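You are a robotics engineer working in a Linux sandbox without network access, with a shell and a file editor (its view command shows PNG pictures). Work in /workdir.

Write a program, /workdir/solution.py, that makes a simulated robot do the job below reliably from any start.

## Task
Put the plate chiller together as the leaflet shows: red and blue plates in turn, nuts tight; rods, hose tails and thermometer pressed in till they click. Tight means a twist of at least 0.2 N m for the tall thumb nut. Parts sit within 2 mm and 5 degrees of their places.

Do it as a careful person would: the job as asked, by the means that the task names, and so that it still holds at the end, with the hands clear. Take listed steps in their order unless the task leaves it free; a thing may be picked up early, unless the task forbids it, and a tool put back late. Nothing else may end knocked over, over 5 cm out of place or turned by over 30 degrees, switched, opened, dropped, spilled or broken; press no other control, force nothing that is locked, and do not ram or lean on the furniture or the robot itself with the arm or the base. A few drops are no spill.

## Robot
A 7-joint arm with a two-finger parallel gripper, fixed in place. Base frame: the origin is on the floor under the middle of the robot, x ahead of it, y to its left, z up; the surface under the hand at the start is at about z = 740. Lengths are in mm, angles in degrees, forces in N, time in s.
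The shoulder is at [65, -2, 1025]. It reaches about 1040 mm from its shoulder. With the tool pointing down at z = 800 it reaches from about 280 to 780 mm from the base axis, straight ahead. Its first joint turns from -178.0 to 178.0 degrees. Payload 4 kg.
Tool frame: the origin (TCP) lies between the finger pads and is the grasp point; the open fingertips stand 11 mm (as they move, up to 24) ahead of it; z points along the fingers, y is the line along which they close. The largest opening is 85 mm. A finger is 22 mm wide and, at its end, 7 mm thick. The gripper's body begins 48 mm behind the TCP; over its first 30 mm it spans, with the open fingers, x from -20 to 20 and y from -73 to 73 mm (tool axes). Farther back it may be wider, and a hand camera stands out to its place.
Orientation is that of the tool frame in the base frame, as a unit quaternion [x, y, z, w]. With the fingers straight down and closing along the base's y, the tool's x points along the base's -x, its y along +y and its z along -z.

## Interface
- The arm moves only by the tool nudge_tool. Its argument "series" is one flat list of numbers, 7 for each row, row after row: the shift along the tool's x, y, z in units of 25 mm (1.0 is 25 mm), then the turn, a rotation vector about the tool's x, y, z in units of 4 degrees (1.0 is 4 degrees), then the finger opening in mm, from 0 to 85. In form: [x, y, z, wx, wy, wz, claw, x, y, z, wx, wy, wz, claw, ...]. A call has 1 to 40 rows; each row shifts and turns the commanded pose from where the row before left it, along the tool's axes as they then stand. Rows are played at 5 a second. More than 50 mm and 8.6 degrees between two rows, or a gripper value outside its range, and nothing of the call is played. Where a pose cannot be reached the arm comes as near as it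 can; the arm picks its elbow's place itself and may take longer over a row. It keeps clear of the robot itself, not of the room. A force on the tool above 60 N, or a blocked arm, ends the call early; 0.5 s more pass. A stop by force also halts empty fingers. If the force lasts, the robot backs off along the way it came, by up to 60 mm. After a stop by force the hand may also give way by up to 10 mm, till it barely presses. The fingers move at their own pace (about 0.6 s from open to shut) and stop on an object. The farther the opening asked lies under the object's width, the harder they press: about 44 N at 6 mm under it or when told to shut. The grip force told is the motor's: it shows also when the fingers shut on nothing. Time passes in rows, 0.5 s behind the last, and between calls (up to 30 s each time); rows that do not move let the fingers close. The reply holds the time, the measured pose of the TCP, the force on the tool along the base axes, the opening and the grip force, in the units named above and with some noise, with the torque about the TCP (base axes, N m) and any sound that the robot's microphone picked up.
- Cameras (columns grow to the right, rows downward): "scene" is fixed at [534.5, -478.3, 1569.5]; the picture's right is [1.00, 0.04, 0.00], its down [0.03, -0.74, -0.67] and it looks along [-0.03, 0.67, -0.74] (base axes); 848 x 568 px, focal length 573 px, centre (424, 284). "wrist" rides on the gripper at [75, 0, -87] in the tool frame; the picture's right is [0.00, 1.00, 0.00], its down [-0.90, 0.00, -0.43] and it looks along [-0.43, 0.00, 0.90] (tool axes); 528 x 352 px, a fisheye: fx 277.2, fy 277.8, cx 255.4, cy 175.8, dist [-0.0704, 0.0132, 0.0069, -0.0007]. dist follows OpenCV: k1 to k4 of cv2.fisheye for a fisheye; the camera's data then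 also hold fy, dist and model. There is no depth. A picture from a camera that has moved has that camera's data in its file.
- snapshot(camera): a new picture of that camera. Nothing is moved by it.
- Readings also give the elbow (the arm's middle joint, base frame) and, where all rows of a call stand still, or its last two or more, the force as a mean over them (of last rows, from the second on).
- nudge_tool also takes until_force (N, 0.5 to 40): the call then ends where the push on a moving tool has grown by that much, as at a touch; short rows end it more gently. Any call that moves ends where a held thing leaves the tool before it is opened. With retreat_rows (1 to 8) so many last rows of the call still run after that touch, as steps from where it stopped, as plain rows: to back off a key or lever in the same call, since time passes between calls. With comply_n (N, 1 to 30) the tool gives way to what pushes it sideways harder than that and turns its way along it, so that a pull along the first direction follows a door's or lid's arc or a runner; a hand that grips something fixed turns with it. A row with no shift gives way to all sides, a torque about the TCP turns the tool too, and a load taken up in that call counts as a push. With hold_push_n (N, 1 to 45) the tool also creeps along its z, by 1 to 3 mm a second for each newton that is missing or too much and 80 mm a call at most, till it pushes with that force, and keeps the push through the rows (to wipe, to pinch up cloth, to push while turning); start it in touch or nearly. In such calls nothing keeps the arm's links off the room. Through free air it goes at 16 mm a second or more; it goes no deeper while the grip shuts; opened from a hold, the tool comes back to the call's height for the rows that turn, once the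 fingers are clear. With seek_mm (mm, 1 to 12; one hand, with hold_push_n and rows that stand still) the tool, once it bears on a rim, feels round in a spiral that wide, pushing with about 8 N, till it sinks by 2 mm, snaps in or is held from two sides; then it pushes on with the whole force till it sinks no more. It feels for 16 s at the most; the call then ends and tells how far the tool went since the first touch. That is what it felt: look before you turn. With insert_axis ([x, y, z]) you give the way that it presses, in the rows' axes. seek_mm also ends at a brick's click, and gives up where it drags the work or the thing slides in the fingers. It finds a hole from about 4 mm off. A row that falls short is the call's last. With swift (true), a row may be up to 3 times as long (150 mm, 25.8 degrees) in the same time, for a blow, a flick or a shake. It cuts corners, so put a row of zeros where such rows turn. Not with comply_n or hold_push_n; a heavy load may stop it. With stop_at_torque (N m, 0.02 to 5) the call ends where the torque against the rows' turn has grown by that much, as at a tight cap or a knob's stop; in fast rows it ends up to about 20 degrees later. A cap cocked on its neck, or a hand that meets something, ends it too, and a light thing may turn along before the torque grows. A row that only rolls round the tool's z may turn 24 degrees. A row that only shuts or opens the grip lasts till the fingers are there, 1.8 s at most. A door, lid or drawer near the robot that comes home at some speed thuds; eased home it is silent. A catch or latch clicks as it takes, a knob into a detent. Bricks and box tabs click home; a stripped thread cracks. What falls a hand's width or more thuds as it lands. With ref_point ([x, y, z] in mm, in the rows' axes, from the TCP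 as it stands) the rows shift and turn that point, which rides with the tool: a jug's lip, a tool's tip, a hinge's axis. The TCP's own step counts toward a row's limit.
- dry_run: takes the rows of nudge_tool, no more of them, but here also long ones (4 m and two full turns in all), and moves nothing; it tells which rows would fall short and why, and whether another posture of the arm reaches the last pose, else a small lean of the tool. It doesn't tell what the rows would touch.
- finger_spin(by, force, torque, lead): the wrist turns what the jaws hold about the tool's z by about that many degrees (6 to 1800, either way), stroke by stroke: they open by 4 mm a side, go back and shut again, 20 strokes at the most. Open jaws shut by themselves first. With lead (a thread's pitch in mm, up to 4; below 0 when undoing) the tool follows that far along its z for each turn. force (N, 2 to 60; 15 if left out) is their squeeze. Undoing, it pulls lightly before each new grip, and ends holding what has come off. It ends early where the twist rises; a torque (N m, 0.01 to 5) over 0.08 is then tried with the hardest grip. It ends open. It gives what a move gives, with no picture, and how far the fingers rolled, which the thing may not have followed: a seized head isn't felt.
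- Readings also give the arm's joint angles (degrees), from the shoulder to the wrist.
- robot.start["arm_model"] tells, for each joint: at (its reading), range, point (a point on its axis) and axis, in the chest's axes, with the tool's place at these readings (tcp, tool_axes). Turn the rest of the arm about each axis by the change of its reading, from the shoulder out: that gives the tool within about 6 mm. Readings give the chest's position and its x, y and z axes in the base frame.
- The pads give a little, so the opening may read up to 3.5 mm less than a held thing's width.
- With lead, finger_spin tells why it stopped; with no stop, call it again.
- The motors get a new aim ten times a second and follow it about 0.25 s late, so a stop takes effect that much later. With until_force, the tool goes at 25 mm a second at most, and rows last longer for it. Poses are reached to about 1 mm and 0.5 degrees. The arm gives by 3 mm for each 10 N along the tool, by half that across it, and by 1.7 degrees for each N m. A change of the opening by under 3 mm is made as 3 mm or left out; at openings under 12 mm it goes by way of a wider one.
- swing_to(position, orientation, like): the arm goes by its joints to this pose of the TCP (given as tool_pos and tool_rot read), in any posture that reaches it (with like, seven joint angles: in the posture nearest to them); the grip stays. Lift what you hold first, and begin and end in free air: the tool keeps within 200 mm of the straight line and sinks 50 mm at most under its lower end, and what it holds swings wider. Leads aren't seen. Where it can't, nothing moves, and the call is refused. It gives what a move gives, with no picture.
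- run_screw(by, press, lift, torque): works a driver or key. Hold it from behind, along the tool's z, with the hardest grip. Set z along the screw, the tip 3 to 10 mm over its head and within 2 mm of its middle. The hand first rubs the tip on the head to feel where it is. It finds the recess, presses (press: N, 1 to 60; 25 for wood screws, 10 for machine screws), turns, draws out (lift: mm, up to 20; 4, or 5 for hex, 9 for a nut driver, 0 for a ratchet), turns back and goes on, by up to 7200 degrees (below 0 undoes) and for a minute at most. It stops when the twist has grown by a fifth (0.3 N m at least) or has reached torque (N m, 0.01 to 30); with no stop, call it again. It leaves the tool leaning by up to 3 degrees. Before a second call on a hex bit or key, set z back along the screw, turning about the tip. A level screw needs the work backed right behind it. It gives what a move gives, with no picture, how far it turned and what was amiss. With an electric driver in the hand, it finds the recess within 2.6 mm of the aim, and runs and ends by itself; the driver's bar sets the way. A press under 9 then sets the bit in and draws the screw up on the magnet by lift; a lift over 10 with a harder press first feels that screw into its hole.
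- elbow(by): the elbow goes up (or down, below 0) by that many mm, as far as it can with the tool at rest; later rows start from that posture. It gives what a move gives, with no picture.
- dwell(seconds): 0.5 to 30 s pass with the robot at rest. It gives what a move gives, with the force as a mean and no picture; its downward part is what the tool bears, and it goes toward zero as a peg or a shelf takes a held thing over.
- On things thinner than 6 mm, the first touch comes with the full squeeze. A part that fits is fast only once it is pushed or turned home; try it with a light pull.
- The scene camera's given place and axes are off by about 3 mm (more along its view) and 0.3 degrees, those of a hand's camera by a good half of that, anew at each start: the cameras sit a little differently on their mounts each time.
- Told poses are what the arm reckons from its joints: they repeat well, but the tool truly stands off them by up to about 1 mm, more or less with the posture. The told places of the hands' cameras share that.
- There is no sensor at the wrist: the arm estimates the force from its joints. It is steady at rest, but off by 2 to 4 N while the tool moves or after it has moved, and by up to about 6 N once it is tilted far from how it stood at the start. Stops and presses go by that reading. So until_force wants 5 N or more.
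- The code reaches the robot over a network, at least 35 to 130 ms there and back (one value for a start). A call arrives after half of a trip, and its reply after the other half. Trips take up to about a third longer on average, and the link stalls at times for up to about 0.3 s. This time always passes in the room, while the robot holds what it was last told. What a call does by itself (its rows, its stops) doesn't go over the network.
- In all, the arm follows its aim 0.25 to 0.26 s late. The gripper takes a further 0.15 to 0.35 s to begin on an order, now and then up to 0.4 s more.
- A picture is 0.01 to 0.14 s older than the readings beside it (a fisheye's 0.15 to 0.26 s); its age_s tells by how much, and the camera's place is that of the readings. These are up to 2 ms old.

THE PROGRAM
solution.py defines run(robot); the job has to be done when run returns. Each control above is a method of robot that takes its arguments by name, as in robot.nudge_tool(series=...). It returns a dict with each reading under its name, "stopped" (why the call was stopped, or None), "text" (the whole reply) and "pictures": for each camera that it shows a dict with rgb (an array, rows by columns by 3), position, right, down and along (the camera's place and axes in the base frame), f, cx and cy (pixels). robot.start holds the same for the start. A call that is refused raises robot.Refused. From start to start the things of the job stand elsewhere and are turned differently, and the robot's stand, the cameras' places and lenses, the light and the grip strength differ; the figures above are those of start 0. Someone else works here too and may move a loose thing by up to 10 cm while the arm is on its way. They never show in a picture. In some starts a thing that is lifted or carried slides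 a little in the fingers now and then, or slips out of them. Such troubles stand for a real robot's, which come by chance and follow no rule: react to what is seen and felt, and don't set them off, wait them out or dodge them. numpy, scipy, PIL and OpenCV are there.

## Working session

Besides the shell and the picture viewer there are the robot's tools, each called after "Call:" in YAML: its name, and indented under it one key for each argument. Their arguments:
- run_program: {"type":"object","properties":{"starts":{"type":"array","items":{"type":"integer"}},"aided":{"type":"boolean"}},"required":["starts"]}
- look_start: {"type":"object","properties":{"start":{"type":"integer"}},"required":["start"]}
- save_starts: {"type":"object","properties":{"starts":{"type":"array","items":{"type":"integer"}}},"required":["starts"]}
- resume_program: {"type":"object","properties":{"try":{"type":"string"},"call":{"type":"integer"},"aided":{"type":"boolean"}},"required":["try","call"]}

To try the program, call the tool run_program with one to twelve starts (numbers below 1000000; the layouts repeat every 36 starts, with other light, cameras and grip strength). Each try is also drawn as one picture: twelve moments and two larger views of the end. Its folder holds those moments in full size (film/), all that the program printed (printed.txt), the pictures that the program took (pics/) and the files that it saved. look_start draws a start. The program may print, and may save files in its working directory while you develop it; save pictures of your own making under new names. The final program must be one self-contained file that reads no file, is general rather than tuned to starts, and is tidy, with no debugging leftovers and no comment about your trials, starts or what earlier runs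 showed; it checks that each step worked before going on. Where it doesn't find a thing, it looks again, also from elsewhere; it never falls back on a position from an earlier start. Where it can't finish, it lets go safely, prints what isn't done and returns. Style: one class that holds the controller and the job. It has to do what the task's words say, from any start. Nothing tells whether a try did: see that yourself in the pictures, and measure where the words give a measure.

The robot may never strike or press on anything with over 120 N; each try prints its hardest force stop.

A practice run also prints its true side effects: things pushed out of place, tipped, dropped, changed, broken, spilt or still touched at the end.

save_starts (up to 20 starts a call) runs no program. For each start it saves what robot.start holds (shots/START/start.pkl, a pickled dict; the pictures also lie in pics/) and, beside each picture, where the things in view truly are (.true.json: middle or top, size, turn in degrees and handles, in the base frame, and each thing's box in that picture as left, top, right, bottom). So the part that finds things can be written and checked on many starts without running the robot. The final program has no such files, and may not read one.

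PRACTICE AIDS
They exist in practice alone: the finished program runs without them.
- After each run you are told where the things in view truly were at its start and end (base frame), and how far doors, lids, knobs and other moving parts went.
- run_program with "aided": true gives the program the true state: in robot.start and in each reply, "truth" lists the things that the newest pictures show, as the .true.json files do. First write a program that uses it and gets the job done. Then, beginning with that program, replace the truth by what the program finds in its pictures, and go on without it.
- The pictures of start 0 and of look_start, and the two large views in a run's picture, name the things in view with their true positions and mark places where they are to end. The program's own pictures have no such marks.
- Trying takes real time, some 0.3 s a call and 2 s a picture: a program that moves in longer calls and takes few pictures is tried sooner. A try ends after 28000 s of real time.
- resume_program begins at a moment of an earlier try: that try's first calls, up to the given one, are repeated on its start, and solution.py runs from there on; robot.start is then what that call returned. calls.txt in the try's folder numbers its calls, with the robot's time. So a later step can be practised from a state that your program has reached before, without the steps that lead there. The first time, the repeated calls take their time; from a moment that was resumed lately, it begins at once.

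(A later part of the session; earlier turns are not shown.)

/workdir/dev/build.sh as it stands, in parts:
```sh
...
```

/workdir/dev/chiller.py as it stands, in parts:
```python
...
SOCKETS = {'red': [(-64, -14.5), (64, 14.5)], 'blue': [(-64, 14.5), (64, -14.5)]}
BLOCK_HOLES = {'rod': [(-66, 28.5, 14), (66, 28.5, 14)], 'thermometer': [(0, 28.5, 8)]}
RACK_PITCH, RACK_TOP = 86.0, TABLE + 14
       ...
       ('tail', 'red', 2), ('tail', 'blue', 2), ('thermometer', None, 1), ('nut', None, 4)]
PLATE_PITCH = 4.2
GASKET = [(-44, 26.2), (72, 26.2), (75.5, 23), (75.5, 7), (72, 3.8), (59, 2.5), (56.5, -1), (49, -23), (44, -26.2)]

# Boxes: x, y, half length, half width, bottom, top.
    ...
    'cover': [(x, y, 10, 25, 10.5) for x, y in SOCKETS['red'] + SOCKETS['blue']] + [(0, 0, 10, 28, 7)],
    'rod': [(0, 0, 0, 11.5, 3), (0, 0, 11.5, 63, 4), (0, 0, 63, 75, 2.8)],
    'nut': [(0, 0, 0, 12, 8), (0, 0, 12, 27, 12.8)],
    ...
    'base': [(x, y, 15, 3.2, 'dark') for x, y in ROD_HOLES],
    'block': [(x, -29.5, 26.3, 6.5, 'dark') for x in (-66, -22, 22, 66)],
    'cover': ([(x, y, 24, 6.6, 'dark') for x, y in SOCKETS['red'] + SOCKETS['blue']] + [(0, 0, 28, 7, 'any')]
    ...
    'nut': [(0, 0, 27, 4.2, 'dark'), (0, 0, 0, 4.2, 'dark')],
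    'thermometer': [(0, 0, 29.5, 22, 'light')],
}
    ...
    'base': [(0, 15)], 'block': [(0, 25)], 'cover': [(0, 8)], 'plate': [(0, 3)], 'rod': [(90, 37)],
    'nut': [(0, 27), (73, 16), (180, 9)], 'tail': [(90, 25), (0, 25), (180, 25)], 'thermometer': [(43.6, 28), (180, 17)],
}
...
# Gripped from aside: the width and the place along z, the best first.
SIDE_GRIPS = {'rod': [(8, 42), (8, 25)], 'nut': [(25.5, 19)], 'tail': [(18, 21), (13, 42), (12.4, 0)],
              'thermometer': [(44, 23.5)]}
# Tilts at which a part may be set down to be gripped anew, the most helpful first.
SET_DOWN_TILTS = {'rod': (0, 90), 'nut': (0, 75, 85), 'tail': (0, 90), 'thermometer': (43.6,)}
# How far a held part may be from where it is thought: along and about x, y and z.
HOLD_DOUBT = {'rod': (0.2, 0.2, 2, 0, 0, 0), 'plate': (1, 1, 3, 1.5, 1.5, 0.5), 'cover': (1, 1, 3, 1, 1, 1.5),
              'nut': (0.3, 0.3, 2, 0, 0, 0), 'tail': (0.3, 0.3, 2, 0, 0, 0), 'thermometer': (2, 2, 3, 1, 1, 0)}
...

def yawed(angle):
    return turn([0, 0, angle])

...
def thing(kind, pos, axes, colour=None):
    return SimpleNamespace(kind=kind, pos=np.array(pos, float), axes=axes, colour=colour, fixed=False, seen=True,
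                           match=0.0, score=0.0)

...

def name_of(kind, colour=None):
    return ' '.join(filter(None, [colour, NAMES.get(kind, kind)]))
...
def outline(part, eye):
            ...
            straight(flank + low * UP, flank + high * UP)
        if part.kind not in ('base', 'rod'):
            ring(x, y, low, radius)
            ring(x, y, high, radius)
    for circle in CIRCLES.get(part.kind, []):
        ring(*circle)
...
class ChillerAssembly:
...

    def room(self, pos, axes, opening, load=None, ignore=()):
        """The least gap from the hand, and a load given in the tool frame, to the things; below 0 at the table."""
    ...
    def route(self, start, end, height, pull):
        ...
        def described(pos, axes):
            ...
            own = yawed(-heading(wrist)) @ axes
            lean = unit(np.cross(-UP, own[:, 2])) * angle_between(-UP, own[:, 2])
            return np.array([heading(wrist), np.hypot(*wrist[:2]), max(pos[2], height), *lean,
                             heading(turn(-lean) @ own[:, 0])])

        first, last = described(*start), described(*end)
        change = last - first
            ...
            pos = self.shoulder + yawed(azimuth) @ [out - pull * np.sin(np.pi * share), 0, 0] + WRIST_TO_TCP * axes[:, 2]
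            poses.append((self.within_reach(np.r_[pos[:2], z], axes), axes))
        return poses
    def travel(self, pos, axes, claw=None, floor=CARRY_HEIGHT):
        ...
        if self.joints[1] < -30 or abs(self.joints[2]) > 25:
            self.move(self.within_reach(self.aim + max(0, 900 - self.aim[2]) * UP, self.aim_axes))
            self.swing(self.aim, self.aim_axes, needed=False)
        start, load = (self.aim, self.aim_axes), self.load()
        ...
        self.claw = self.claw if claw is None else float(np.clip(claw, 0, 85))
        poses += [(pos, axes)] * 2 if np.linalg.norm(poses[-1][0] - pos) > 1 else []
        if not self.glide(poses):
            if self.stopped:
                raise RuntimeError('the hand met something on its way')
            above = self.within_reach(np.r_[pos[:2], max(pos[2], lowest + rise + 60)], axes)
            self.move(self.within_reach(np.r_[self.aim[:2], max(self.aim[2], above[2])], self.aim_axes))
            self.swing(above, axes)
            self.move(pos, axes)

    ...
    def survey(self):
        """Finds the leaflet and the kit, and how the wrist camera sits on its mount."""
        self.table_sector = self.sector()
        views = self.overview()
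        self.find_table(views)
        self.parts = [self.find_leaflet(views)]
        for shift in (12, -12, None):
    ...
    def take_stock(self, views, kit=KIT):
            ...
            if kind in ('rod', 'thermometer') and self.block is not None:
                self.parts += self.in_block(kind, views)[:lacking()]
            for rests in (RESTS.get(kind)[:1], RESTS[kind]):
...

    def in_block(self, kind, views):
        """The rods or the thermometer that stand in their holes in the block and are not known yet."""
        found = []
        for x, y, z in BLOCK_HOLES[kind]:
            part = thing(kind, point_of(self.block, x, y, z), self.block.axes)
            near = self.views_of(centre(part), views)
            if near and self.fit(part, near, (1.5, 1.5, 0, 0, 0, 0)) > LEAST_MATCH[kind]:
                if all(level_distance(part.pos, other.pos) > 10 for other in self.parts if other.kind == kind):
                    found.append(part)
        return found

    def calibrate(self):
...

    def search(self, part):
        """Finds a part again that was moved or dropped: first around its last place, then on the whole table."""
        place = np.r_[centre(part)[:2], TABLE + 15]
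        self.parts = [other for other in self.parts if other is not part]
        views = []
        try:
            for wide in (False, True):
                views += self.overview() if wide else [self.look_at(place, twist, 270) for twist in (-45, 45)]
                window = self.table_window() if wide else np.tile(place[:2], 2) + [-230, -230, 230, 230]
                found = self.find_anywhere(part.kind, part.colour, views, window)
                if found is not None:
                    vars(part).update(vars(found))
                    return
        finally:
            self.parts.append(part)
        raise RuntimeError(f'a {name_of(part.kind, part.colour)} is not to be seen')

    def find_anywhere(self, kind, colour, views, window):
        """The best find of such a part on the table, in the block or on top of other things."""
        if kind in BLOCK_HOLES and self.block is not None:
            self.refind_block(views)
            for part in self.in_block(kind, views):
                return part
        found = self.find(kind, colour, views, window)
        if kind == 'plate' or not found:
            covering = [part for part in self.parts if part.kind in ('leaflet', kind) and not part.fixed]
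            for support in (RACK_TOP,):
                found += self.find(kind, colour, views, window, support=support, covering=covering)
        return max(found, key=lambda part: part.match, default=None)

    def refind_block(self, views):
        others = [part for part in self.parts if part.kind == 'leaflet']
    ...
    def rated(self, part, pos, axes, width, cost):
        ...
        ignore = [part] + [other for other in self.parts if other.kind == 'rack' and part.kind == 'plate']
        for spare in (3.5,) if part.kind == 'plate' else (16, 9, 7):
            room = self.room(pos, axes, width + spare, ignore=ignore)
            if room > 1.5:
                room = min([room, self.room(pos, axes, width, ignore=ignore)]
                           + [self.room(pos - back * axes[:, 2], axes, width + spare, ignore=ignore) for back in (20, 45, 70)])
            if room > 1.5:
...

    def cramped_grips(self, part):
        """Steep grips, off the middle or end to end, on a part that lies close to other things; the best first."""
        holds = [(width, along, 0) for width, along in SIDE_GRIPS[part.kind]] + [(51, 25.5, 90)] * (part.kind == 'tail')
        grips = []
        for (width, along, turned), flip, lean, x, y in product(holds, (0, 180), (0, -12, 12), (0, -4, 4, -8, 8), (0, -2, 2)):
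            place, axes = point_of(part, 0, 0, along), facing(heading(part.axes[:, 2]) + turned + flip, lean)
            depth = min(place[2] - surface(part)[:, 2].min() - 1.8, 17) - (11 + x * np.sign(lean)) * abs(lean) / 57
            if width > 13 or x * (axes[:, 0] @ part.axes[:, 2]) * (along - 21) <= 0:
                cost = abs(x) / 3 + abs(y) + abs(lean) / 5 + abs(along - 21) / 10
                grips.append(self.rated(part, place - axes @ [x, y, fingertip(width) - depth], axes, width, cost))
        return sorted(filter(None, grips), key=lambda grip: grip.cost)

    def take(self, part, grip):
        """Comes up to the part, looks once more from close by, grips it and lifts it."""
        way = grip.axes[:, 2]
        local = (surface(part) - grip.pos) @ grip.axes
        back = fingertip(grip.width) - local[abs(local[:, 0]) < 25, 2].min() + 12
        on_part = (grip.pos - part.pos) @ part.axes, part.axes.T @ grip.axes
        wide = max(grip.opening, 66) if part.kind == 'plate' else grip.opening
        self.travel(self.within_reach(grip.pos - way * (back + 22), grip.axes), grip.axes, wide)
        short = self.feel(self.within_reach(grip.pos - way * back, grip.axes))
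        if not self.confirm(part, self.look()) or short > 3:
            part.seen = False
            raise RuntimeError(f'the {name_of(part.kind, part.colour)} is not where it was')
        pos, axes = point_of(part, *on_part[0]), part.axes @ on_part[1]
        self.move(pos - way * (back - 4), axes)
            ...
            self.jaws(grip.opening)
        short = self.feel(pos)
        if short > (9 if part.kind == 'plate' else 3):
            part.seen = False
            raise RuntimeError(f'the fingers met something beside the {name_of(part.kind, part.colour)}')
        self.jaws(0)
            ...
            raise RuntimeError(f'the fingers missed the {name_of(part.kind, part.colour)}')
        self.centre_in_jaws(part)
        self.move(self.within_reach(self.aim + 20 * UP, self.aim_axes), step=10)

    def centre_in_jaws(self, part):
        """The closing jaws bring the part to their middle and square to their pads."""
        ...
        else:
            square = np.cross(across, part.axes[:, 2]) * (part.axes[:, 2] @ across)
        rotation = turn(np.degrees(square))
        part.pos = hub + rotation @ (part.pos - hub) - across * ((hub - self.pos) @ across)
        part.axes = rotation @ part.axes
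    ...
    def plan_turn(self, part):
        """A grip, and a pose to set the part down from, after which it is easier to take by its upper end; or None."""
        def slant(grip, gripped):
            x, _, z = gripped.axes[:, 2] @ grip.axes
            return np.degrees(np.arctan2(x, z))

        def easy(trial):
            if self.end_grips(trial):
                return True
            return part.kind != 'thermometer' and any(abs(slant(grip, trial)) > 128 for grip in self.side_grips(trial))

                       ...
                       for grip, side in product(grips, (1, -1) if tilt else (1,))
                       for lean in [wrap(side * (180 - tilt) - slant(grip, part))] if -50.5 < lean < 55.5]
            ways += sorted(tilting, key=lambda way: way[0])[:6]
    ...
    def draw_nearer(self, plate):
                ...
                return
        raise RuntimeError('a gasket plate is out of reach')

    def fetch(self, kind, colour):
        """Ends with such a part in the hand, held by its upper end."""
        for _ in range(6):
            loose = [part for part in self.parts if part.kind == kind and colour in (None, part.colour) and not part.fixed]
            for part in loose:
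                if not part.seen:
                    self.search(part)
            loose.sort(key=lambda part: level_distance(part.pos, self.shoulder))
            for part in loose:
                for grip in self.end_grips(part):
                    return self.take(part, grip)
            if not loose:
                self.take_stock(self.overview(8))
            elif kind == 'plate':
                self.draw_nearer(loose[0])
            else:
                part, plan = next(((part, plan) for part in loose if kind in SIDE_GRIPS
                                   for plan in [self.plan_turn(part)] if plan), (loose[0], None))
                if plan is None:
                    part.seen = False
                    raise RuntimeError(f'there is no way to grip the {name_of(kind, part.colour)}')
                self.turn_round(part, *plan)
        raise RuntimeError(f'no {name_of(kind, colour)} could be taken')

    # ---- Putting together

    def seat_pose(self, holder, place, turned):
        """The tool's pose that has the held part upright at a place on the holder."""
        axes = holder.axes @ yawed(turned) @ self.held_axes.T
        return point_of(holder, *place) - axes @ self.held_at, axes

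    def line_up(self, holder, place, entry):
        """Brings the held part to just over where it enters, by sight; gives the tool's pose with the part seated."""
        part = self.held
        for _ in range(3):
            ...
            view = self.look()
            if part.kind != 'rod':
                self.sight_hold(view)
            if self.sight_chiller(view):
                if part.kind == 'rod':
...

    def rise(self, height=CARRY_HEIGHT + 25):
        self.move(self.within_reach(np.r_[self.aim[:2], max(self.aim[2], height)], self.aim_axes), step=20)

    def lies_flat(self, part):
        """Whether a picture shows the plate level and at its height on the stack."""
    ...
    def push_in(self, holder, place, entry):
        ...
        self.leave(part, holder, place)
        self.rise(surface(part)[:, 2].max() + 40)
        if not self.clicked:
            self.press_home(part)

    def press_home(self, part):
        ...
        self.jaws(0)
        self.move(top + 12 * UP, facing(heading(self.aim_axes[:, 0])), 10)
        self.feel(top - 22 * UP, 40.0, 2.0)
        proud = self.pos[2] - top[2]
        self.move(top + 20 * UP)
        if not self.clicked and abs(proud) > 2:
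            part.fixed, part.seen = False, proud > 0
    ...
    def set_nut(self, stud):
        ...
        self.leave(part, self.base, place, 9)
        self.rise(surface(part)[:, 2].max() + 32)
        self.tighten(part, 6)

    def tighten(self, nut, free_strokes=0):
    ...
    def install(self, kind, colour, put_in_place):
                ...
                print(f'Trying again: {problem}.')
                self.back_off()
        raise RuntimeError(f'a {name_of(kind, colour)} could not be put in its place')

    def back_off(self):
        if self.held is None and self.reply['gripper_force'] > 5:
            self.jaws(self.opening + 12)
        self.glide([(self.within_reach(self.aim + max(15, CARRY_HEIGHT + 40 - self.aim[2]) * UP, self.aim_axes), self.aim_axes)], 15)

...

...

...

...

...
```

```bash
cd /workdir; cp -r dev/src dev/src_015; cat > /tmp/e.py <<'E'
import sys; sys.path.insert(0,'/workdir/dev')
from ed import *
# ---- models
sub("BLOCK_HOLES = {'rod': [(-66, 28.5, 14), (66, 28.5, 14)], 'thermometer': [(0, 28.5, 8)]}",
    "WIDE_HOLES = [(x, -29.5) for x in (-66, -22, 22, 66)]\n"
    "BLOCK_HOLES = {'rod': [(-66, 28.5, 14), (66, 28.5, 14)], 'thermometer': [(x, y, 8) for x, y in [(0, 28.5)] + WIDE_HOLES]}")
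sub("'block': [(x, -29.5, 26.3, 6.5, 'dark') for x in (-66, -22, 22, 66)]","'block': [(x, y, 26.3, 6.5, 'dark') for x, y in WIDE_HOLES]")
sub("'thermometer': [(0, 0, 29.5, 22, 'light')]","'thermometer': [(0, 0, 29.5, 20, 'light')]")
sub("'rod': [(0, 0, 0, 11.5, 3), (0, 0, 11.5, 63, 4), (0, 0, 63, 75, 2.8)]","'rod': [(0, 0, 0, 11.5, 3), (0, 0, 11.5, 66, 4), (0, 0, 66, 71, 3.1), (0, 0, 71, 75, 2)]")
sub("""        if part.kind not in ('base', 'rod'):
            ring(x, y, low, radius)
            ring(x, y, high, radius)
""","""        for z in {'base': [], 'rod': {0, 75} & {low, high}, 'thermometer': [low]}.get(part.kind, [low, high]):
            ring(x, y, z, radius)
""")
sub("""                           match=0.0, score=0.0)""","""                           match=0.0, score=0.0, misses=0, screwed=0.0)""")
sub("'nut': [(0, 27), (73, 16), (180, 9)]","'nut': [(0, 27), (90, 16), (180, 9)]")
sub("SET_DOWN_TILTS = {'rod': (0, 90), 'nut': (0, 75, 85), 'tail': (0, 90), 'thermometer': (43.6,)}",
    "SET_DOWN_TILTS = {'rod': (90,), 'nut': (0, 90), 'tail': (0, 90), 'thermometer': (43.6, 72)}")
sub("SIDE_GRIPS = {'rod': [(8, 42), (8, 25)],","SIDE_GRIPS = {'rod': [(8, 34), (8, 50)],")
sub("HOLD_DOUBT = {'rod': (0.2, 0.2, 2, 0, 0, 0),","HOLD_DOUBT = {'rod': (1, 1, 2, 2, 2, 0),")
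sub("""def yawed(angle):""",'''def lean_of(axes):
    """Rotation vector by which a tool with these axes leans away from pointing straight down."""
    return unit(np.cross(-UP, axes[:, 2])) * angle_between(-UP, axes[:, 2])


def yawed(angle):''')
# ---- moving
sub("""    def room(self, pos, axes""",'''    def eased(self, pos, axes):
        """The pose, drawn into reach and set more upright as far as the wrist needs."""
        for share in np.linspace(0, 1, 11):
            tool = turn(-share * lean_of(axes)) @ axes
            if self.posture(self.within_reach(pos, tool), tool) is not None:
                return self.within_reach(pos, tool), tool
        return self.within_reach(pos, axes), axes

    def rise(self, height=CARRY_HEIGHT + 25):
        self.move(*self.eased(np.r_[self.aim[:2], max(self.aim[2], height)], self.aim_axes), step=20)

    def room(self, pos, axes''')
sub("""    def rise(self, height=CARRY_HEIGHT + 25):
        self.move(self.within_reach(np.r_[self.aim[:2], max(self.aim[2], height)], self.aim_axes), step=20)

""","")
sub("""            lean = unit(np.cross(-UP, own[:, 2])) * angle_between(-UP, own[:, 2])
            return np.array([heading(wrist), np.hypot(*wrist[:2]), max(pos[2], height), *lean,
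                             heading(turn(-lean) @ own[:, 0])])
""","""            return np.array([heading(wrist), np.hypot(*wrist[:2]), pos[2], *lean_of(own),
                             heading(turn(-lean_of(own)) @ own[:, 0])])
""")
sub("first, last = described(*start), described(*end)","first, last = (described(*self.eased(np.r_[pos[:2], max(pos[2], height)], axes)) for pos, axes in (start, end))")
sub("poses.append((self.within_reach(np.r_[pos[:2], z], axes), axes))","poses.append(self.eased(np.r_[pos[:2], z], axes))")
sub("""            self.move(self.within_reach(self.aim + max(0, 900 - self.aim[2]) * UP, self.aim_axes))
""","""            self.rise(TABLE + 160)
""")
sub("""        poses += [(pos, axes)] * 2 if np.linalg.norm(poses[-1][0] - pos) > 1 else []
""","""        poses += [(pos, axes)] * (1 + (np.linalg.norm(poses[-1][0] - pos) > 1))
""")
sub("""            above = self.within_reach(np.r_[pos[:2], max(pos[2], lowest + rise + 60)], axes)
            self.move(self.within_reach(np.r_[self.aim[:2], max(self.aim[2], above[2])], self.aim_axes))
            self.swing(above, axes)
""","""            above = self.eased(np.r_[pos[:2], max(pos[2], lowest + rise + 60)], axes)
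            self.glide([self.eased(np.r_[self.aim[:2], max(self.aim[2], above[0][2])], self.aim_axes)])
            self.swing(*above)
""")
# ---- seeing
method('find','''
    def find(self, kind, colour, views, window, count=1, rests=None, support=TABLE, covering=None, askew=False):
        """Up to so many parts of a kind in the window that are not known yet, best first."""
        covering = self.parts if covering is None else covering
        found = []
        for tilt, anchor in rests or RESTS[kind]:
            round_from_above = kind not in BOXES and not tilt % 180
            turns = 1 if round_from_above else {'block': 2, 'rod': 2, 'tail': 2, 'nut': 8, 'thermometer': 12}.get(kind, 1)
            shifts = {'block': (0, -12, 12), 'rod': (0, -8, 8)}.get(kind, (0,))
            for score, place, yaw in self.candidates(kind, colour, views, window, covering, count + 1, (tilt, anchor), support):
                near = self.views_of(np.r_[place, support + 15], views)
                trials = [resting(kind, place + shift * yawed(yaw)[:2, 0], yawed(yaw + 360 * i / turns) @ turn([0, tilt, 0]),
                                  support, colour, anchor) for i, shift in product(range(turns), shifts)]
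                for part in trials if near else []:
                    if askew:
                        self.fit_askew(part, near)
                    else:
                        self.fit(part, near, (4, 4, 0, 0, 0, 0 if round_from_above else 10), covering=covering)
                part = max(trials, key=lambda trial: trial.match)
                part.score = score
                if part.match > LEAST_MATCH[kind] and not self.is_known(part):
                    found.append(part)
        result = []
        for part in sorted(found, key=lambda part: -part.score * part.match):
            if all(level_distance(centre(part), centre(other)) > (50 if kind in BOXES else 18) for other in result):
                result.append(part)
        return result[:count]

    def fit_askew(self, part, views):
        """Fits a part that may lie at any height and slant."""
        self.fit(part, views, (8, 8, 8, 10, 10, 10), (12, 8, 5, 3) if part.kind in BOXES else (6, 4, 3))
        return self.fit(part, views, (2, 2, 3, 4, 4, 4), (3, 2, 2))

    def is_known(self, part):
        return any(other.kind == part.kind and other.colour == part.colour
                   and np.linalg.norm(centre(other) - centre(part)) < 6 for other in self.parts)
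''')
method('in_block','''
    def in_block(self, kind, views):
        """The rods or the thermometer that stand in holes of the block and are not known yet, best first."""
        found = [thing(kind, point_of(self.block, *hole), self.block.axes) for hole in BLOCK_HOLES[kind]]
        for part in found:
            near = self.views_of(centre(part), views)
            if near:
                self.fit(part, near, (1.5, 1.5, 0, 0, 0, 0) if kind == 'rod' else (4, 4, 1, 2, 2, 0))
        return sorted((part for part in found if part.match > LEAST_MATCH[kind] and not self.is_known(part)),
                      key=lambda part: -part.match)
''')
method('search','''
    def search(self, part):
        """Finds a part again that was moved or dropped: first around its last place, then on the whole table."""
        place = np.r_[centre(part)[:2], TABLE + 15]
        self.parts = [other for other in self.parts if other is not part]
        try:
            views = self.views_round(place, 290)
            found = self.find_anywhere(part, views, np.tile(place[:2], 2) + [-230, -230, 230, 230])
            if found is None:
                views += self.overview(part.misses % 3 * 8 - 8)
                found = self.find_anywhere(part, views, self.table_window())
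            if found is not None and level_distance(centre(found), place) > 90:
                place = centre(found)
                found = self.find_anywhere(found, self.views_round(place, 250), np.tile(place[:2], 2) + [-130, -130, 130, 130])
            if found is None:
                part.misses += 1
                raise RuntimeError(f'a {name_of(part.kind, part.colour)} is not to be seen')
            part.pos, part.axes, part.match, part.seen = found.pos, found.axes, found.match, True
        finally:
            self.parts.append(part)

    def views_round(self, place, distance):
        """Pictures of a place from both sides, as far as the camera gets there."""
        views = []
        for twist in (-70, 70):
            try:
                views.append(self.look_at(place, twist, distance))
            except RuntimeError:
                self.back_off()
        return views
''')
method('find_anywhere','''
    def find_anywhere(self, part, views, window):
        """The best find of a lost part: in the block, on the table, straight under where it was or on other things."""
        kind, colour = part.kind, part.colour
        found = self.find(kind, colour, views, window)
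        if kind in BLOCK_HOLES and self.block is not None:
            self.refind_block(views)
            found += self.in_block(kind, views)
        if max((trial.match for trial in found), default=0) < 1.5 * LEAST_MATCH[kind]:
            askew = [thing(kind, part.pos - fall * UP, part.axes, colour) for fall in range(0, 50, 7)]
            near = self.views_of(centre(part), views)
            askew = [trial for trial in askew if near and self.fit_askew(trial, near) > LEAST_MATCH[kind]]
            leaflets = [other for other in self.parts if other.kind == 'leaflet']
            for support in TABLE + np.array([3, 16, 30, 48, 68]):
                askew += self.find(kind, colour, views, window, 3, support=support, covering=leaflets, askew=True)
            for trial in askew:
                trial.match *= 0.85
            found += [trial for trial in askew if surface(trial)[:, 2].min() > TABLE - 3 and not self.is_known(trial)]
        return max(found, key=lambda trial: trial.match, default=None)
''')
# ---- gripping
sub("""            if room > 1.5:
                room = min([room""","""            if room > need:
                room = min([room""")
sub("""            if room > 1.5:
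                cost += 0.6 * max(0, 10 - room) + abs(joints[6]) / 50 + abs(joints[4]) / 40 + 0.5 * (16 - spare)
""","""            if room > need:
                cost += 0.6 * max(0, 10 - room) + 0.5 * (16 - spare)
                cost += abs(joints[6]) / 50 + abs(joints[4]) / 40 + max(0, 30 - joints[5]) / 8
""")
sub("""        for spare in (3.5,) if part.kind""","""        need = 1.5 + 1.5 * part.misses
        for spare in (3.5,) if part.kind""")
method('cramped_grips','''
    def cramped_grips(self, part):
        """Steep grips on a part that lies close to other things, the best first; also along a tail, by its collar's crown."""
        grips = []
        for flip, lean, x in product((0, 180), (0, -12, 12), (0, -4, 4, -8, 8)):
            for (width, along), y in product(SIDE_GRIPS[part.kind], (0, -2, 2)):
                place, axes = point_of(part, 0, 0, along), facing(heading(part.axes[:, 2]) + flip, lean)
                depth = min(place[2] - surface(part)[:, 2].min() - 1.8, 17) - (11 + x * np.sign(lean)) * abs(lean) / 57
                if width > 13 or x * (axes[:, 0] @ part.axes[:, 2]) * (along - 21) <= 0:
                    cost = abs(x) / 3 + abs(y) + abs(lean) / 5 + abs(along - 21) / 10
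                    grips.append(self.rated(part, place - axes @ [x, y, fingertip(width) - depth], axes, width, cost))
            if part.kind == 'tail':
                axes = part.axes @ turn([90, 0, 0])
                axes = turn(axes[:, 1] * (lean + np.degrees(np.arctan2(-axes[2, 0], -axes[2, 2])))) @ axes @ yawed(flip)
                pos = point_of(part, 0, 0, 20) - axes @ [0.75 * x, 0, fingertip(16) + 5.5]
                grips.append(self.rated(part, pos, axes, 16, 3 + abs(x) / 4 + abs(lean) / 5))
        return sorted(filter(None, grips), key=lambda grip: grip.cost)

    def working_grips(self, part):
        """Grips with which the part can be put in its place, the best first; a lying rod is taken aslant."""
        grips = self.end_grips(part)
        if part.kind == 'rod' and not grips:
            return [grip for grip in self.side_grips(part) if abs(slant_in(grip, part)) > 128]
        return grips
''')
sub('''        def slant(grip, gripped):
            x, _, z = gripped.axes[:, 2] @ grip.axes
            return np.degrees(np.arctan2(x, z))

''','')
sub("any(abs(slant(grip, trial)) > 128 for grip in self.side_grips(trial))","any(abs(slant_in(grip, trial)) > 128 for grip in self.side_grips(trial))")
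sub("- slant(grip, part))]","- slant_in(grip, part))]")
sub("""            if self.end_grips(trial):
                return True
""","""            if self.end_grips(trial) or part.axes[2, 2] < -0.5 < trial.axes[2, 2]:
                return True
""")
sub("""def name_of(kind""",'''def slant_in(grip, part):
    """The angle, about the line along which the fingers close, from the fingers to the part's z."""
    x, _, z = part.axes[:, 2] @ grip.axes
    return np.degrees(np.arctan2(x, z))


def name_of(kind''')
sub("""        short = self.feel(pos)
        if short > (9 if part.kind == 'plate' else 3):
            part.seen = False
""","""        under = hand_points(pos, axes, grip.width)[:, 2].min() - surface(part)[:, 2].min()
        flat = part.kind in ('plate', 'rod') and 0 < under < 3
        short = self.feel(pos - 5 * UP, 5.0, 3.0) - 5 if flat else self.feel(pos)
        if short > (9 if part.kind == 'plate' and not flat else 3):
            part.seen, part.misses = False, part.misses + 1
""")
sub("""            part.seen = False
            self.jaws(grip.opening)
""","""            part.seen, part.misses = False, part.misses + 1
            self.jaws(grip.opening)
""")
sub("""        self.centre_in_jaws(part)
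        self.move(self.within_reach(self.aim + 20 * UP, self.aim_axes), step=10)
""","""        self.centre_in_jaws(part)
        part.misses = 0
        self.move(*self.eased(self.aim + 20 * UP, self.aim_axes), step=10)
""")
sub("""        else:
            square = np.cross(across, part.axes[:, 2]) * (part.axes[:, 2] @ across)
""","""        elif abs(part.axes[:, 2] @ across) > 0.7:
            square, hub = np.zeros(3), point_of(part, 0, 0, 20)
        else:
            square = np.cross(across, part.axes[:, 2]) * (part.axes[:, 2] @ across)
""")
method('fetch','''
    def fetch(self, kind, colour):
        """Ends with such a part in the hand, held so that it can be put in its place."""
        part = None
        for _ in range(6):
            loose = [other for other in self.parts if other.kind == kind and colour in (None, other.colour) and not other.fixed]
            for other in loose:
                if not other.seen:
                    self.search(other)
            loose.sort(key=lambda other: (other is not part, level_distance(other.pos, self.shoulder)))
            for other in loose:
                for grip in self.working_grips(other):
                    return self.take(other, grip)
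            if not loose:
                self.find_missing(kind, colour)
            elif kind == 'plate':
                self.draw_nearer(loose[0])
            else:
                part, plan = next(((other, plan) for other in loose if kind in SIDE_GRIPS
                                   for plan in [self.plan_turn(other)] if plan), (loose[0], None))
                if plan is None:
                    part.seen, part.misses = False, 0
                    raise RuntimeError(f'there is no way to grip the {name_of(kind, part.colour)}')
                self.turn_round(part, *plan)
        raise RuntimeError(f'no {name_of(kind, colour)} could be taken')

    def find_missing(self, kind, colour):
        """Looks over the whole table, and on top of things, for a part that has not been seen yet."""
        for _, tint, count in (entry for entry in KIT if entry[0] == kind and colour in (None, entry[1])):
            if sum(part.kind == kind and part.colour == tint for part in self.parts) < count:
                part = resting(kind, (self.block or self.base).pos, np.eye(3), TABLE - 60, tint)
                part.seen = False
                return self.search(part)
''')
sub("""        raise RuntimeError('a gasket plate is out of reach')""","""        plate.seen, plate.misses = False, 0
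        raise RuntimeError('there is no way to grip the gasket plate')""")
# ---- job
sub("""            if part.kind != 'rod':
                self.sight_hold(view)
""","""            if part.kind != 'rod' or self.held_axes[2, 2] > -0.9:
                self.sight_hold(view)
""")
sub("""        self.move(top + 12 * UP, facing(heading(self.aim_axes[:, 0])), 10)
        self.feel(top - 22 * UP, 40.0, 2.0)
        proud = self.pos[2] - top[2]
        self.move(top + 20 * UP)
""","""        self.move(top + 16 * UP, turn(-lean_of(self.aim_axes)) @ self.aim_axes, 10)
        self.feel(top + 4 * UP, 7.0, 3.0)
        for _ in range(8):
            if self.clicked or self.reply['ft_force'][2] > 40:
                break
            self.feel(np.r_[top[:2], self.aim[2] - 4], 40.0, 1.5)
        if not self.clicked:
            self.bear_down(45)
        proud = self.pos[2] - top[2]
        self.move(top + 20 * UP)
""")
sub("""        self.rise(surface(part)[:, 2].max() + 32)
        self.tighten(part, 6)
""","""        self.rise(TABLE + 126)
        if not self.lies_right(part):
            part.fixed = part.seen = False
            raise RuntimeError('the thumb nut does not sit on its stud')
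        return part
""")
sub("lies_flat","lies_right",3)
method('lies_right','''
    def lies_right(self, part):
        """Whether a picture shows the part level, in its place and at its height on the chiller."""
        view = self.look()
        self.sight_chiller(view)
        trial = thing(part.kind, part.pos, part.axes, part.colour)
        self.fit(trial, [view], (1.5, 1.5, 4, 2, 2, 1) if part.kind in BOXES else (1, 1, 2, 0, 0, 0))
        slack = 1 if part.kind in BOXES else 1.6
        return (trial.match > LEAST_MATCH[part.kind] / slack and abs(trial.pos[2] - part.pos[2]) < 3 * slack
                and level_distance(trial.pos, part.pos) < 2.5 * slack and angle_between(trial.axes[:, 2], UP) < 3)
''')
method('tighten','''
    def tighten(self, nut):
        """Screws a nut down stroke by stroke, the last part with the twist watched; tells how far it went round."""
        place, before = self.fingers_on(nut), nut.screwed
        for _ in range(12):
            self.roll(self.joints[6] - 145)
            self.move(place)
            self.jaws(0)
            if not 21 < self.opening < 28:
                raise RuntimeError('the fingers missed the thumb nut')
            self.move(place - 1.2 * UP)
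            twists = [0, 0]
            if nut.screwed < 1500:
                self.roll(290)
                nut.screwed += 290
            while nut.screwed > 1500 and self.joints[6] > -135 and min(twists[-2:]) < TIGHT:
                self.roll(24)
                nut.screwed += 24
                twists.append(self.reply['moment'][2])
            self.jaws(34)
            if min(twists[-2:]) > TIGHT + max(0, self.reply['moment'][2]):
                nut.pos = np.r_[nut.pos[:2], self.cover.pos[2] + 10]
                self.rise()
                return nut.screwed - before
        raise RuntimeError('a thumb nut does not get tight')
''')
sub("PLATE_PITCH = 4.2\n","PLATE_PITCH = 4.2\nTIGHT = 0.3\n")
method('install','''
    def attempt(self, step, tries=3):
        """Does a step, and again from a raised hand if it goes amiss."""
        for left in reversed(range(tries)):
            try:
                return step()
            except RuntimeError as problem:
                if not left:
                    raise
                print(f'Trying again: {problem}.')
                self.back_off()

    def install(self, kind, colour, put_in_place):
        """Fetches a part and puts it in its place, again if it is lost or does not go in."""
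        def step():
            if self.held is None:
                self.fetch(kind, colour)
            return put_in_place()

        return self.attempt(step, 10)
''')
method('back_off','''
    def back_off(self):
        """Opens fingers that hold nothing, and lifts the hand."""
        if self.held is None and self.reply['gripper_force'] > 5:
            self.jaws(self.opening + 12)
        height = np.clip(self.aim[2] + 15, CARRY_HEIGHT + 40, max(self.aim[2], CARRY_HEIGHT + 120))
        self.glide([self.eased(np.r_[self.aim[:2], height], self.aim_axes)], 15)
''')
method('fit_nuts','''
    def fit_nuts(self):
        nuts = []
        for stud in STUDS:
            nuts.append(self.install('nut', None, lambda: self.set_nut(stud)))
            self.attempt(lambda: self.tighten(nuts[-1]))
        for _ in range(3):
            if max([self.attempt(lambda: self.tighten(nut)) for nut in nuts]) <= 72:
                return
''')
sub("""        self.sight_cover()
        sockets""","""        self.attempt(self.sight_cover)
        sockets""")
sub("('finding the kit', self.survey)","('finding the kit', lambda: self.attempt(self.survey))")
sub("""        self.table_sector = self.sector()
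        views = self.overview()
""","""        self.table_sector = self.sector()
        self.base = self.block = self.cover = None
        views = self.overview()
""")
E
python3 /tmp/e.py && sh dev/build.sh && sed -i "s/wrapm('lies_flat'/wrapm('lies_right'/" dev/devwrap.py && python3 -c "
import sys; sys.path.insert(0,'dev')
from chiller import *
for h in (0,40,170):
  for sp in (0,70,200):
    p=resting('tail',np.array([400.,0]),yawed(h)@turn([0,90,0])@yawed(sp),740)
    axes=p.axes@turn([90,0,0])
    a=turn(axes[:,1]*(0+np.degrees(np.arctan2(-axes[2,0],-axes[2,2]))))@axes
    print(a[:,2].round(2),a[:,1]@p.axes[:,2])
"
```

```text
[ 0. -0. -1.] 1.0
[ 0. -0. -1.] 1.0
[ 0. -0. -1.] 1.0
[ 0. -0. -1.] 0.9999999999999996
[ 0.  0. -1.] 0.9999999999999999
[-0.  0. -1.] 0.9999999999999997
[ 0.  0. -1.] 1.0
[-0.  0. -1.] 0.9999999999999999
[-0. -0. -1.] 1.0000000000000002
```

```bash
cd /workdir; cat > /tmp/e.py <<'E'
import sys; sys.path.insert(0,'/workdir/dev')
from ed import *
method('press_home','''
    def press_home(self, part, entry):
        """Presses on top of a part with shut fingers, where the grip's friction is not enough."""
        top = np.r_[part.pos[:2], surface(part)[:, 2].max() + fingertip(0)]
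        self.jaws(0)
        self.move(top + (entry + 3) * UP, turn(-lean_of(self.aim_axes)) @ self.aim_axes, 10)
        self.feel(top + 3 * UP, 7.0, 3.0)
        self.feel(top - 20 * UP, 40.0, 1.0)
        if not self.clicked and self.pos[2] > top[2] - 4:
            self.bear_down(45)
        proud = self.pos[2] - top[2]
        self.move(top + (entry + 10) * UP)
        if not self.clicked and abs(proud) > 1.5:
            part.fixed = part.seen = False
            part.pos = part.pos + max(proud, 0) * UP
            raise RuntimeError(f'the {name_of(part.kind, part.colour)} did not click')
''')
sub("self.press_home(part)","self.press_home(part, entry)")
sub("self.rise(surface(part)[:, 2].max() + 40)","self.rise(surface(part)[:, 2].max() + entry + 30)")
sub("""        if not self.clicked:
            self.feel(np.r_[self.aim[:2], seated[2] - 9], 22.0, 2.0)
""","""        if not self.clicked and self.held_axes[2, 2] < -0.9:
            self.feel(np.r_[self.aim[:2], seated[2] - 9], 22.0, 2.0)
""")
E
python3 /tmp/e.py && sh dev/build.sh; sed -i "s/wrapm('press_home',lambda s,r,p:/wrapm('press_home',lambda s,r,p,e:/" dev/devwrap.py
cat > /tmp/a.py <<'E'
import sys; sys.path.insert(0,'/workdir/dev')
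from off import *
for run in sys.argv[1:]:
    j,V,full=after_survey(run);t=time.time()
    miss=j.take_stock(V)
    print(run,miss,'%.0fs'%(time.time()-t),' '.join('%s %.2f'%(p.kind[:2],p.match) for p in j.parts if p.kind in('block','rod','thermometer','tail','nut')),
      [ '%s %.0f'%(p.kind,d) for p in j.parts for d in [min([level_distance(p.pos,q.pos) for q in full.parts if q.kind==p.kind] or [999])] if d>2.5],
      'empty holes',end=' ')
    r=[]
    for h in [(-66+20,28.5,14),(22,28.5,14),(22,-29.5,14),(0,28.5,14)]:
        p=thing('rod',point_of(j.block,*h),j.block.axes);r.append(j.fit(p,j.views_of(p.pos,V),(1.5,1.5,0,0,0,0)))
    print(np.round(np.array(r)*100),flush=True)
E
ls runs | grep -E '^01[45]_' | xargs -n 8 -P 2 python3 /tmp/a.py
```

```text
014_start0 [] 11s bl 0.77 ro 0.66 ro 0.60 ta 0.54 ta 0.56 ta 0.55 ta 0.54 th 0.56 nu 0.66 nu 0.64 nu 0.63 nu 0.60 [] empty holes [18. 11. 30.  6.]
015_start18 [] 14s bl 0.67 ro 0.52 ro 0.50 ta 0.54 ta 0.54 ta 0.54 ta 0.46 th 0.43 nu 0.56 nu 0.58 nu 0.55 nu 0.48 ['thermometer 5'] empty holes [10.  9. 18.  9.]
014_start13 [] 10s bl 0.70 ro 0.55 ro 0.52 ta 0.49 ta 0.44 ta 0.62 ta 0.55 th 0.48 nu 0.58 nu 0.55 nu 0.54 nu 0.47 [] empty holes [12. 10. 11. 12.]
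015_start19 ['thermometer'] 9s bl 0.61 ro 0.52 ro 0.42 ta 0.49 ta 0.46 ta 0.54 ta 0.44 nu 0.55 nu 0.54 nu 0.45 nu 0.40 ['rod 3'] empty holes [16.  8. 20.  9.]
014_start2 [] 8s bl 0.72 ro 0.58 ro 0.57 ta 0.58 ta 0.51 ta 0.56 ta 0.53 th 0.48 nu 0.64 nu 0.56 nu 0.55 nu 0.49 ['cover 3', 'base 3', 'block 3', 'plate 3', 'plate 3', 'plate 3', 'plate 3', 'plate 3', 'plate 3', 'plate 3', 'plate 3', 'tail 3', 'tail 3', 'tail 3', 'nut 3', 'nut 3', 'rack 3', 'rack 3'] empty holes [18. 10. 13. 10.]
015_start22 [] 9s bl 0.67 ro 0.49 ro 0.47 ta 0.54 ta 0.50 ta 0.46 ta 0.47 th 0.55 nu 0.59 nu 0.53 nu 0.49 nu 0.51 [] empty holes [16. 13. 11. 27.]
014_start21 [] 10s bl 0.75 ro 0.61 ro 0.57 ta 0.58 ta 0.56 ta 0.55 ta 0.55 th 0.49 nu 0.56 nu 0.63 nu 0.53 nu 0.49 ['cover 3', 'base 3', 'block 3', 'plate 3', 'plate 3', 'plate 3', 'plate 3', 'plate 3', 'plate 3', 'plate 3', 'plate 3', 'rod 3', 'tail 5', 'tail 3', 'tail 5', 'thermometer 3', 'nut 3', 'nut 3', 'nut 3', 'nut 3', 'rack 3', 'rack 3'] empty holes [29. 18. 17. 21.]
015_start24 [] 11s bl 0.84 ro 0.60 ro 0.54 ta 0.50 ta 0.49 ta 0.56 ta 0.56 th 0.51 nu 0.60 nu 0.58 nu 0.58 nu 0.55 ['thermometer 5'] empty holes [ 9.  6. 30.  9.]
015_start12 [] 10s bl 0.80 ro 0.59 ro 0.58 ta 0.55 ta 0.48 ta 0.58 ta 0.53 th 0.55 nu 0.64 nu 0.61 nu 0.64 nu 0.53 ['thermometer 3'] empty holes [ 5.  8. 27.  9.]
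015_start3 [] 10s bl 0.57 ro 0.50 ro 0.48 ta 0.50 ta 0.44 ta 0.46 ta 0.43 th 0.59 nu 0.70 nu 0.57 nu 0.55 nu 0.53 ['block 44', 'rod 177', 'rod 44', 'thermometer 999'] empty holes [14.  2. 16.  4.]
015_start14 [] 11s bl 0.85 ro 0.60 ro 0.57 ta 0.51 ta 0.45 ta 0.56 ta 0.46 th 0.39 nu 0.74 nu 0.58 nu 0.56 nu 0.56 ['thermometer 9'] empty holes [24.  1. 21.  8.]
015_start6 [] 10s bl 0.75 ro 0.59 ro 0.54 ta 0.58 ta 0.45 ta 0.54 ta 0.46 th 0.50 nu 0.65 nu 0.62 nu 0.49 nu 0.49 ['thermometer 8'] empty holes [16.  6. 18. 15.]
015_start16 [] 10s bl 0.73 ro 0.54 ro 0.53 ta 0.51 ta 0.48 ta 0.51 ta 0.49 th 0.56 nu 0.65 nu 0.56 nu 0.58 nu 0.53 [] empty holes [ 9.  4. 15. 11.]
015_start7 [] 10s bl 0.56 ro 0.52 ro 0.49 ta 0.50 ta 0.49 ta 0.50 ta 0.49 th 0.49 nu 0.59 nu 0.57 nu 0.46 nu 0.44 [] empty holes [ 3. 11. 16. 16.]
015_start8 [] 5s bl 0.72 ro 0.60 ro 0.55 ta 0.56 ta 0.49 ta 0.59 ta 0.50 th 0.41 nu 0.60 nu 0.55 nu 0.53 nu 0.47 [] empty holes [11.  9. 13. 15.]
015_start17 [] 10s bl 0.74 ro 0.56 ro 0.56 ta 0.55 ta 0.53 ta 0.60 ta 0.54 th 0.63 nu 0.55 nu 0.53 nu 0.51 nu 0.45 ['thermometer 3'] empty holes [23. 16. 16. 20.]
```

```bash
cd /workdir; cat > /tmp/a.py <<'E'
import sys; sys.path.insert(0,'/workdir/dev')
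from off import *
ims=[]
for run in ['015_start19','015_start14','015_start6','015_start24','015_start18']:
    j,V,full=after_survey(run);miss=j.take_stock(V)
    old=[p for p in full.parts if p.kind=='thermometer'][0];new=[p for p in j.parts if p.kind=='thermometer']
    j.parts=[p for p in j.parts if p.kind!='thermometer']
    print(run,old.pos,heading(old.axes[:,2]),[(p.pos,heading(p.axes[:,2]),p.score) for p in new],list(j.candidates('thermometer',None,V,j.table_window(),j.parts,3,(43.6,28),TABLE)))
    for v in j.views_of(centre(old),V,3):
        ims.append(overlay(j,v,new or [old],4,crop=(centre(old),(300,300))))
    pickle.dump((j.parts,old,j.mount),open(f'/tmp/{run}.pk','wb'))
mont(ims,'/workdir/v/a.png',6)
E
python3 /tmp/a.py
```

```text
Traceback (most recent call last):
  File "/tmp/a.py", line 6, in <module>
    old=[p for p in full.parts if p.kind=='thermometer'][0];new=[p for p in j.parts if p.kind=='thermometer']
        ~~~~~~~~~~~~~~~~~~~~~~~~~~~~~~~~~~~~~~~~~~~~~~~~^^^
IndexError: list index out of range
```

View /workdir/v/a.png

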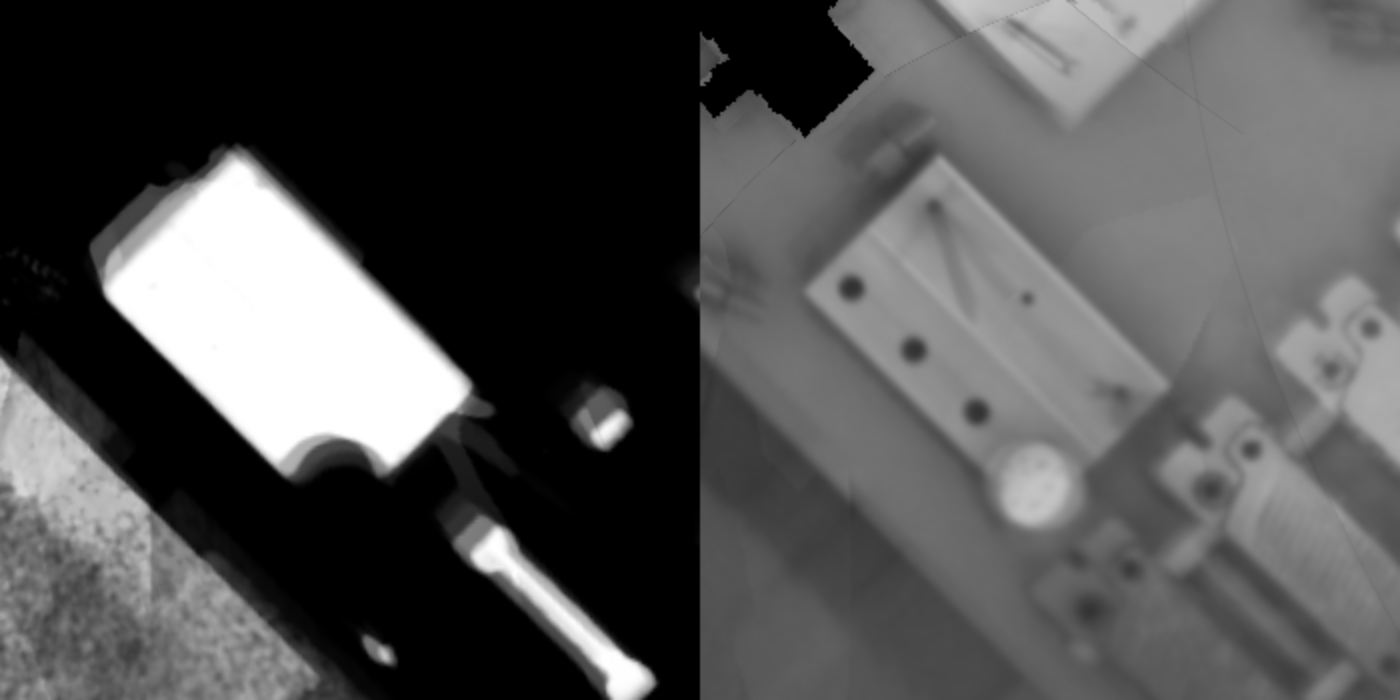

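```bash
cd /workdir; sed -i "s/old=\[p for p in full.parts if p.kind=='thermometer'\]\[0\];/old=next(p for s in load(run)[1] for p in s['state']['parts'] if p.kind=='thermometer');/" /tmp/a.py; python3 /tmp/a.py
```

```text
015_start19 [ 439.3 -342.   742.5] -13.338864585573694 [] [(0.6851252317428589, array([ 452., -345.]), np.float64(140.0)), (0.5032863020896912, array([224., 265.]), np.float64(0.0)), (0.4362129867076874, array([728.,  51.]), np.float64(260.0))]
015_start14 [311.9 144.9 742.5] 119.57439688552846 [(array([303. , 142.6, 742.5]), np.float64(95.29066176271346), 0.626585841178894)] [(0.626585841178894, array([300.1, 162.9]), np.float64(160.0)), (0.5806231498718262, array([ 274.1, -181.1]), np.float64(0.0)), (0.4441611170768738, array([ 274.1, -145.1]), np.float64(0.0))]
015_start6 [609.9 211.6 742.5] 75.29742975584153 [(array([602.5, 212.9, 742.5]), np.float64(61.974078324985825), 0.7422444820404053)] [(0.7427615523338318, array([612.1, 232. ]), np.float64(60.0)), (0.3969379663467407, array([530.1, 686. ]), np.float64(300.0)), (0.3567235469818115, array([510.1, 682. ]), np.float64(120.0))]
015_start24 [450.6 -16.5 742.5] 174.6922738498934 [(array([450. , -21.4, 742.5]), np.float64(162.10863081969174), 0.7333400249481201)] [(0.7333400249481201, array([435.2, -14.8]), np.float64(40.0)), (0.39120230078697205, array([847.2, 339.2]), np.float64(120.0)), (0.34708884358406067, array([819.2, 309.2]), np.float64(140.0))]
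015_start18 [355.2 404.2 742.5] 60.843713914387735 [(array([359. , 401.2, 742.5]), np.float64(67.30992401984788), 0.6148187518119812)] [(0.6148187518119812, array([364.9, 421.8]), np.float64(80.0)), (0.3654458820819855, array([538.9, 585.8]), np.float64(280.0)), (0.35398536920547485, array([362.9, 401.8]), np.float64(260.0))]
```

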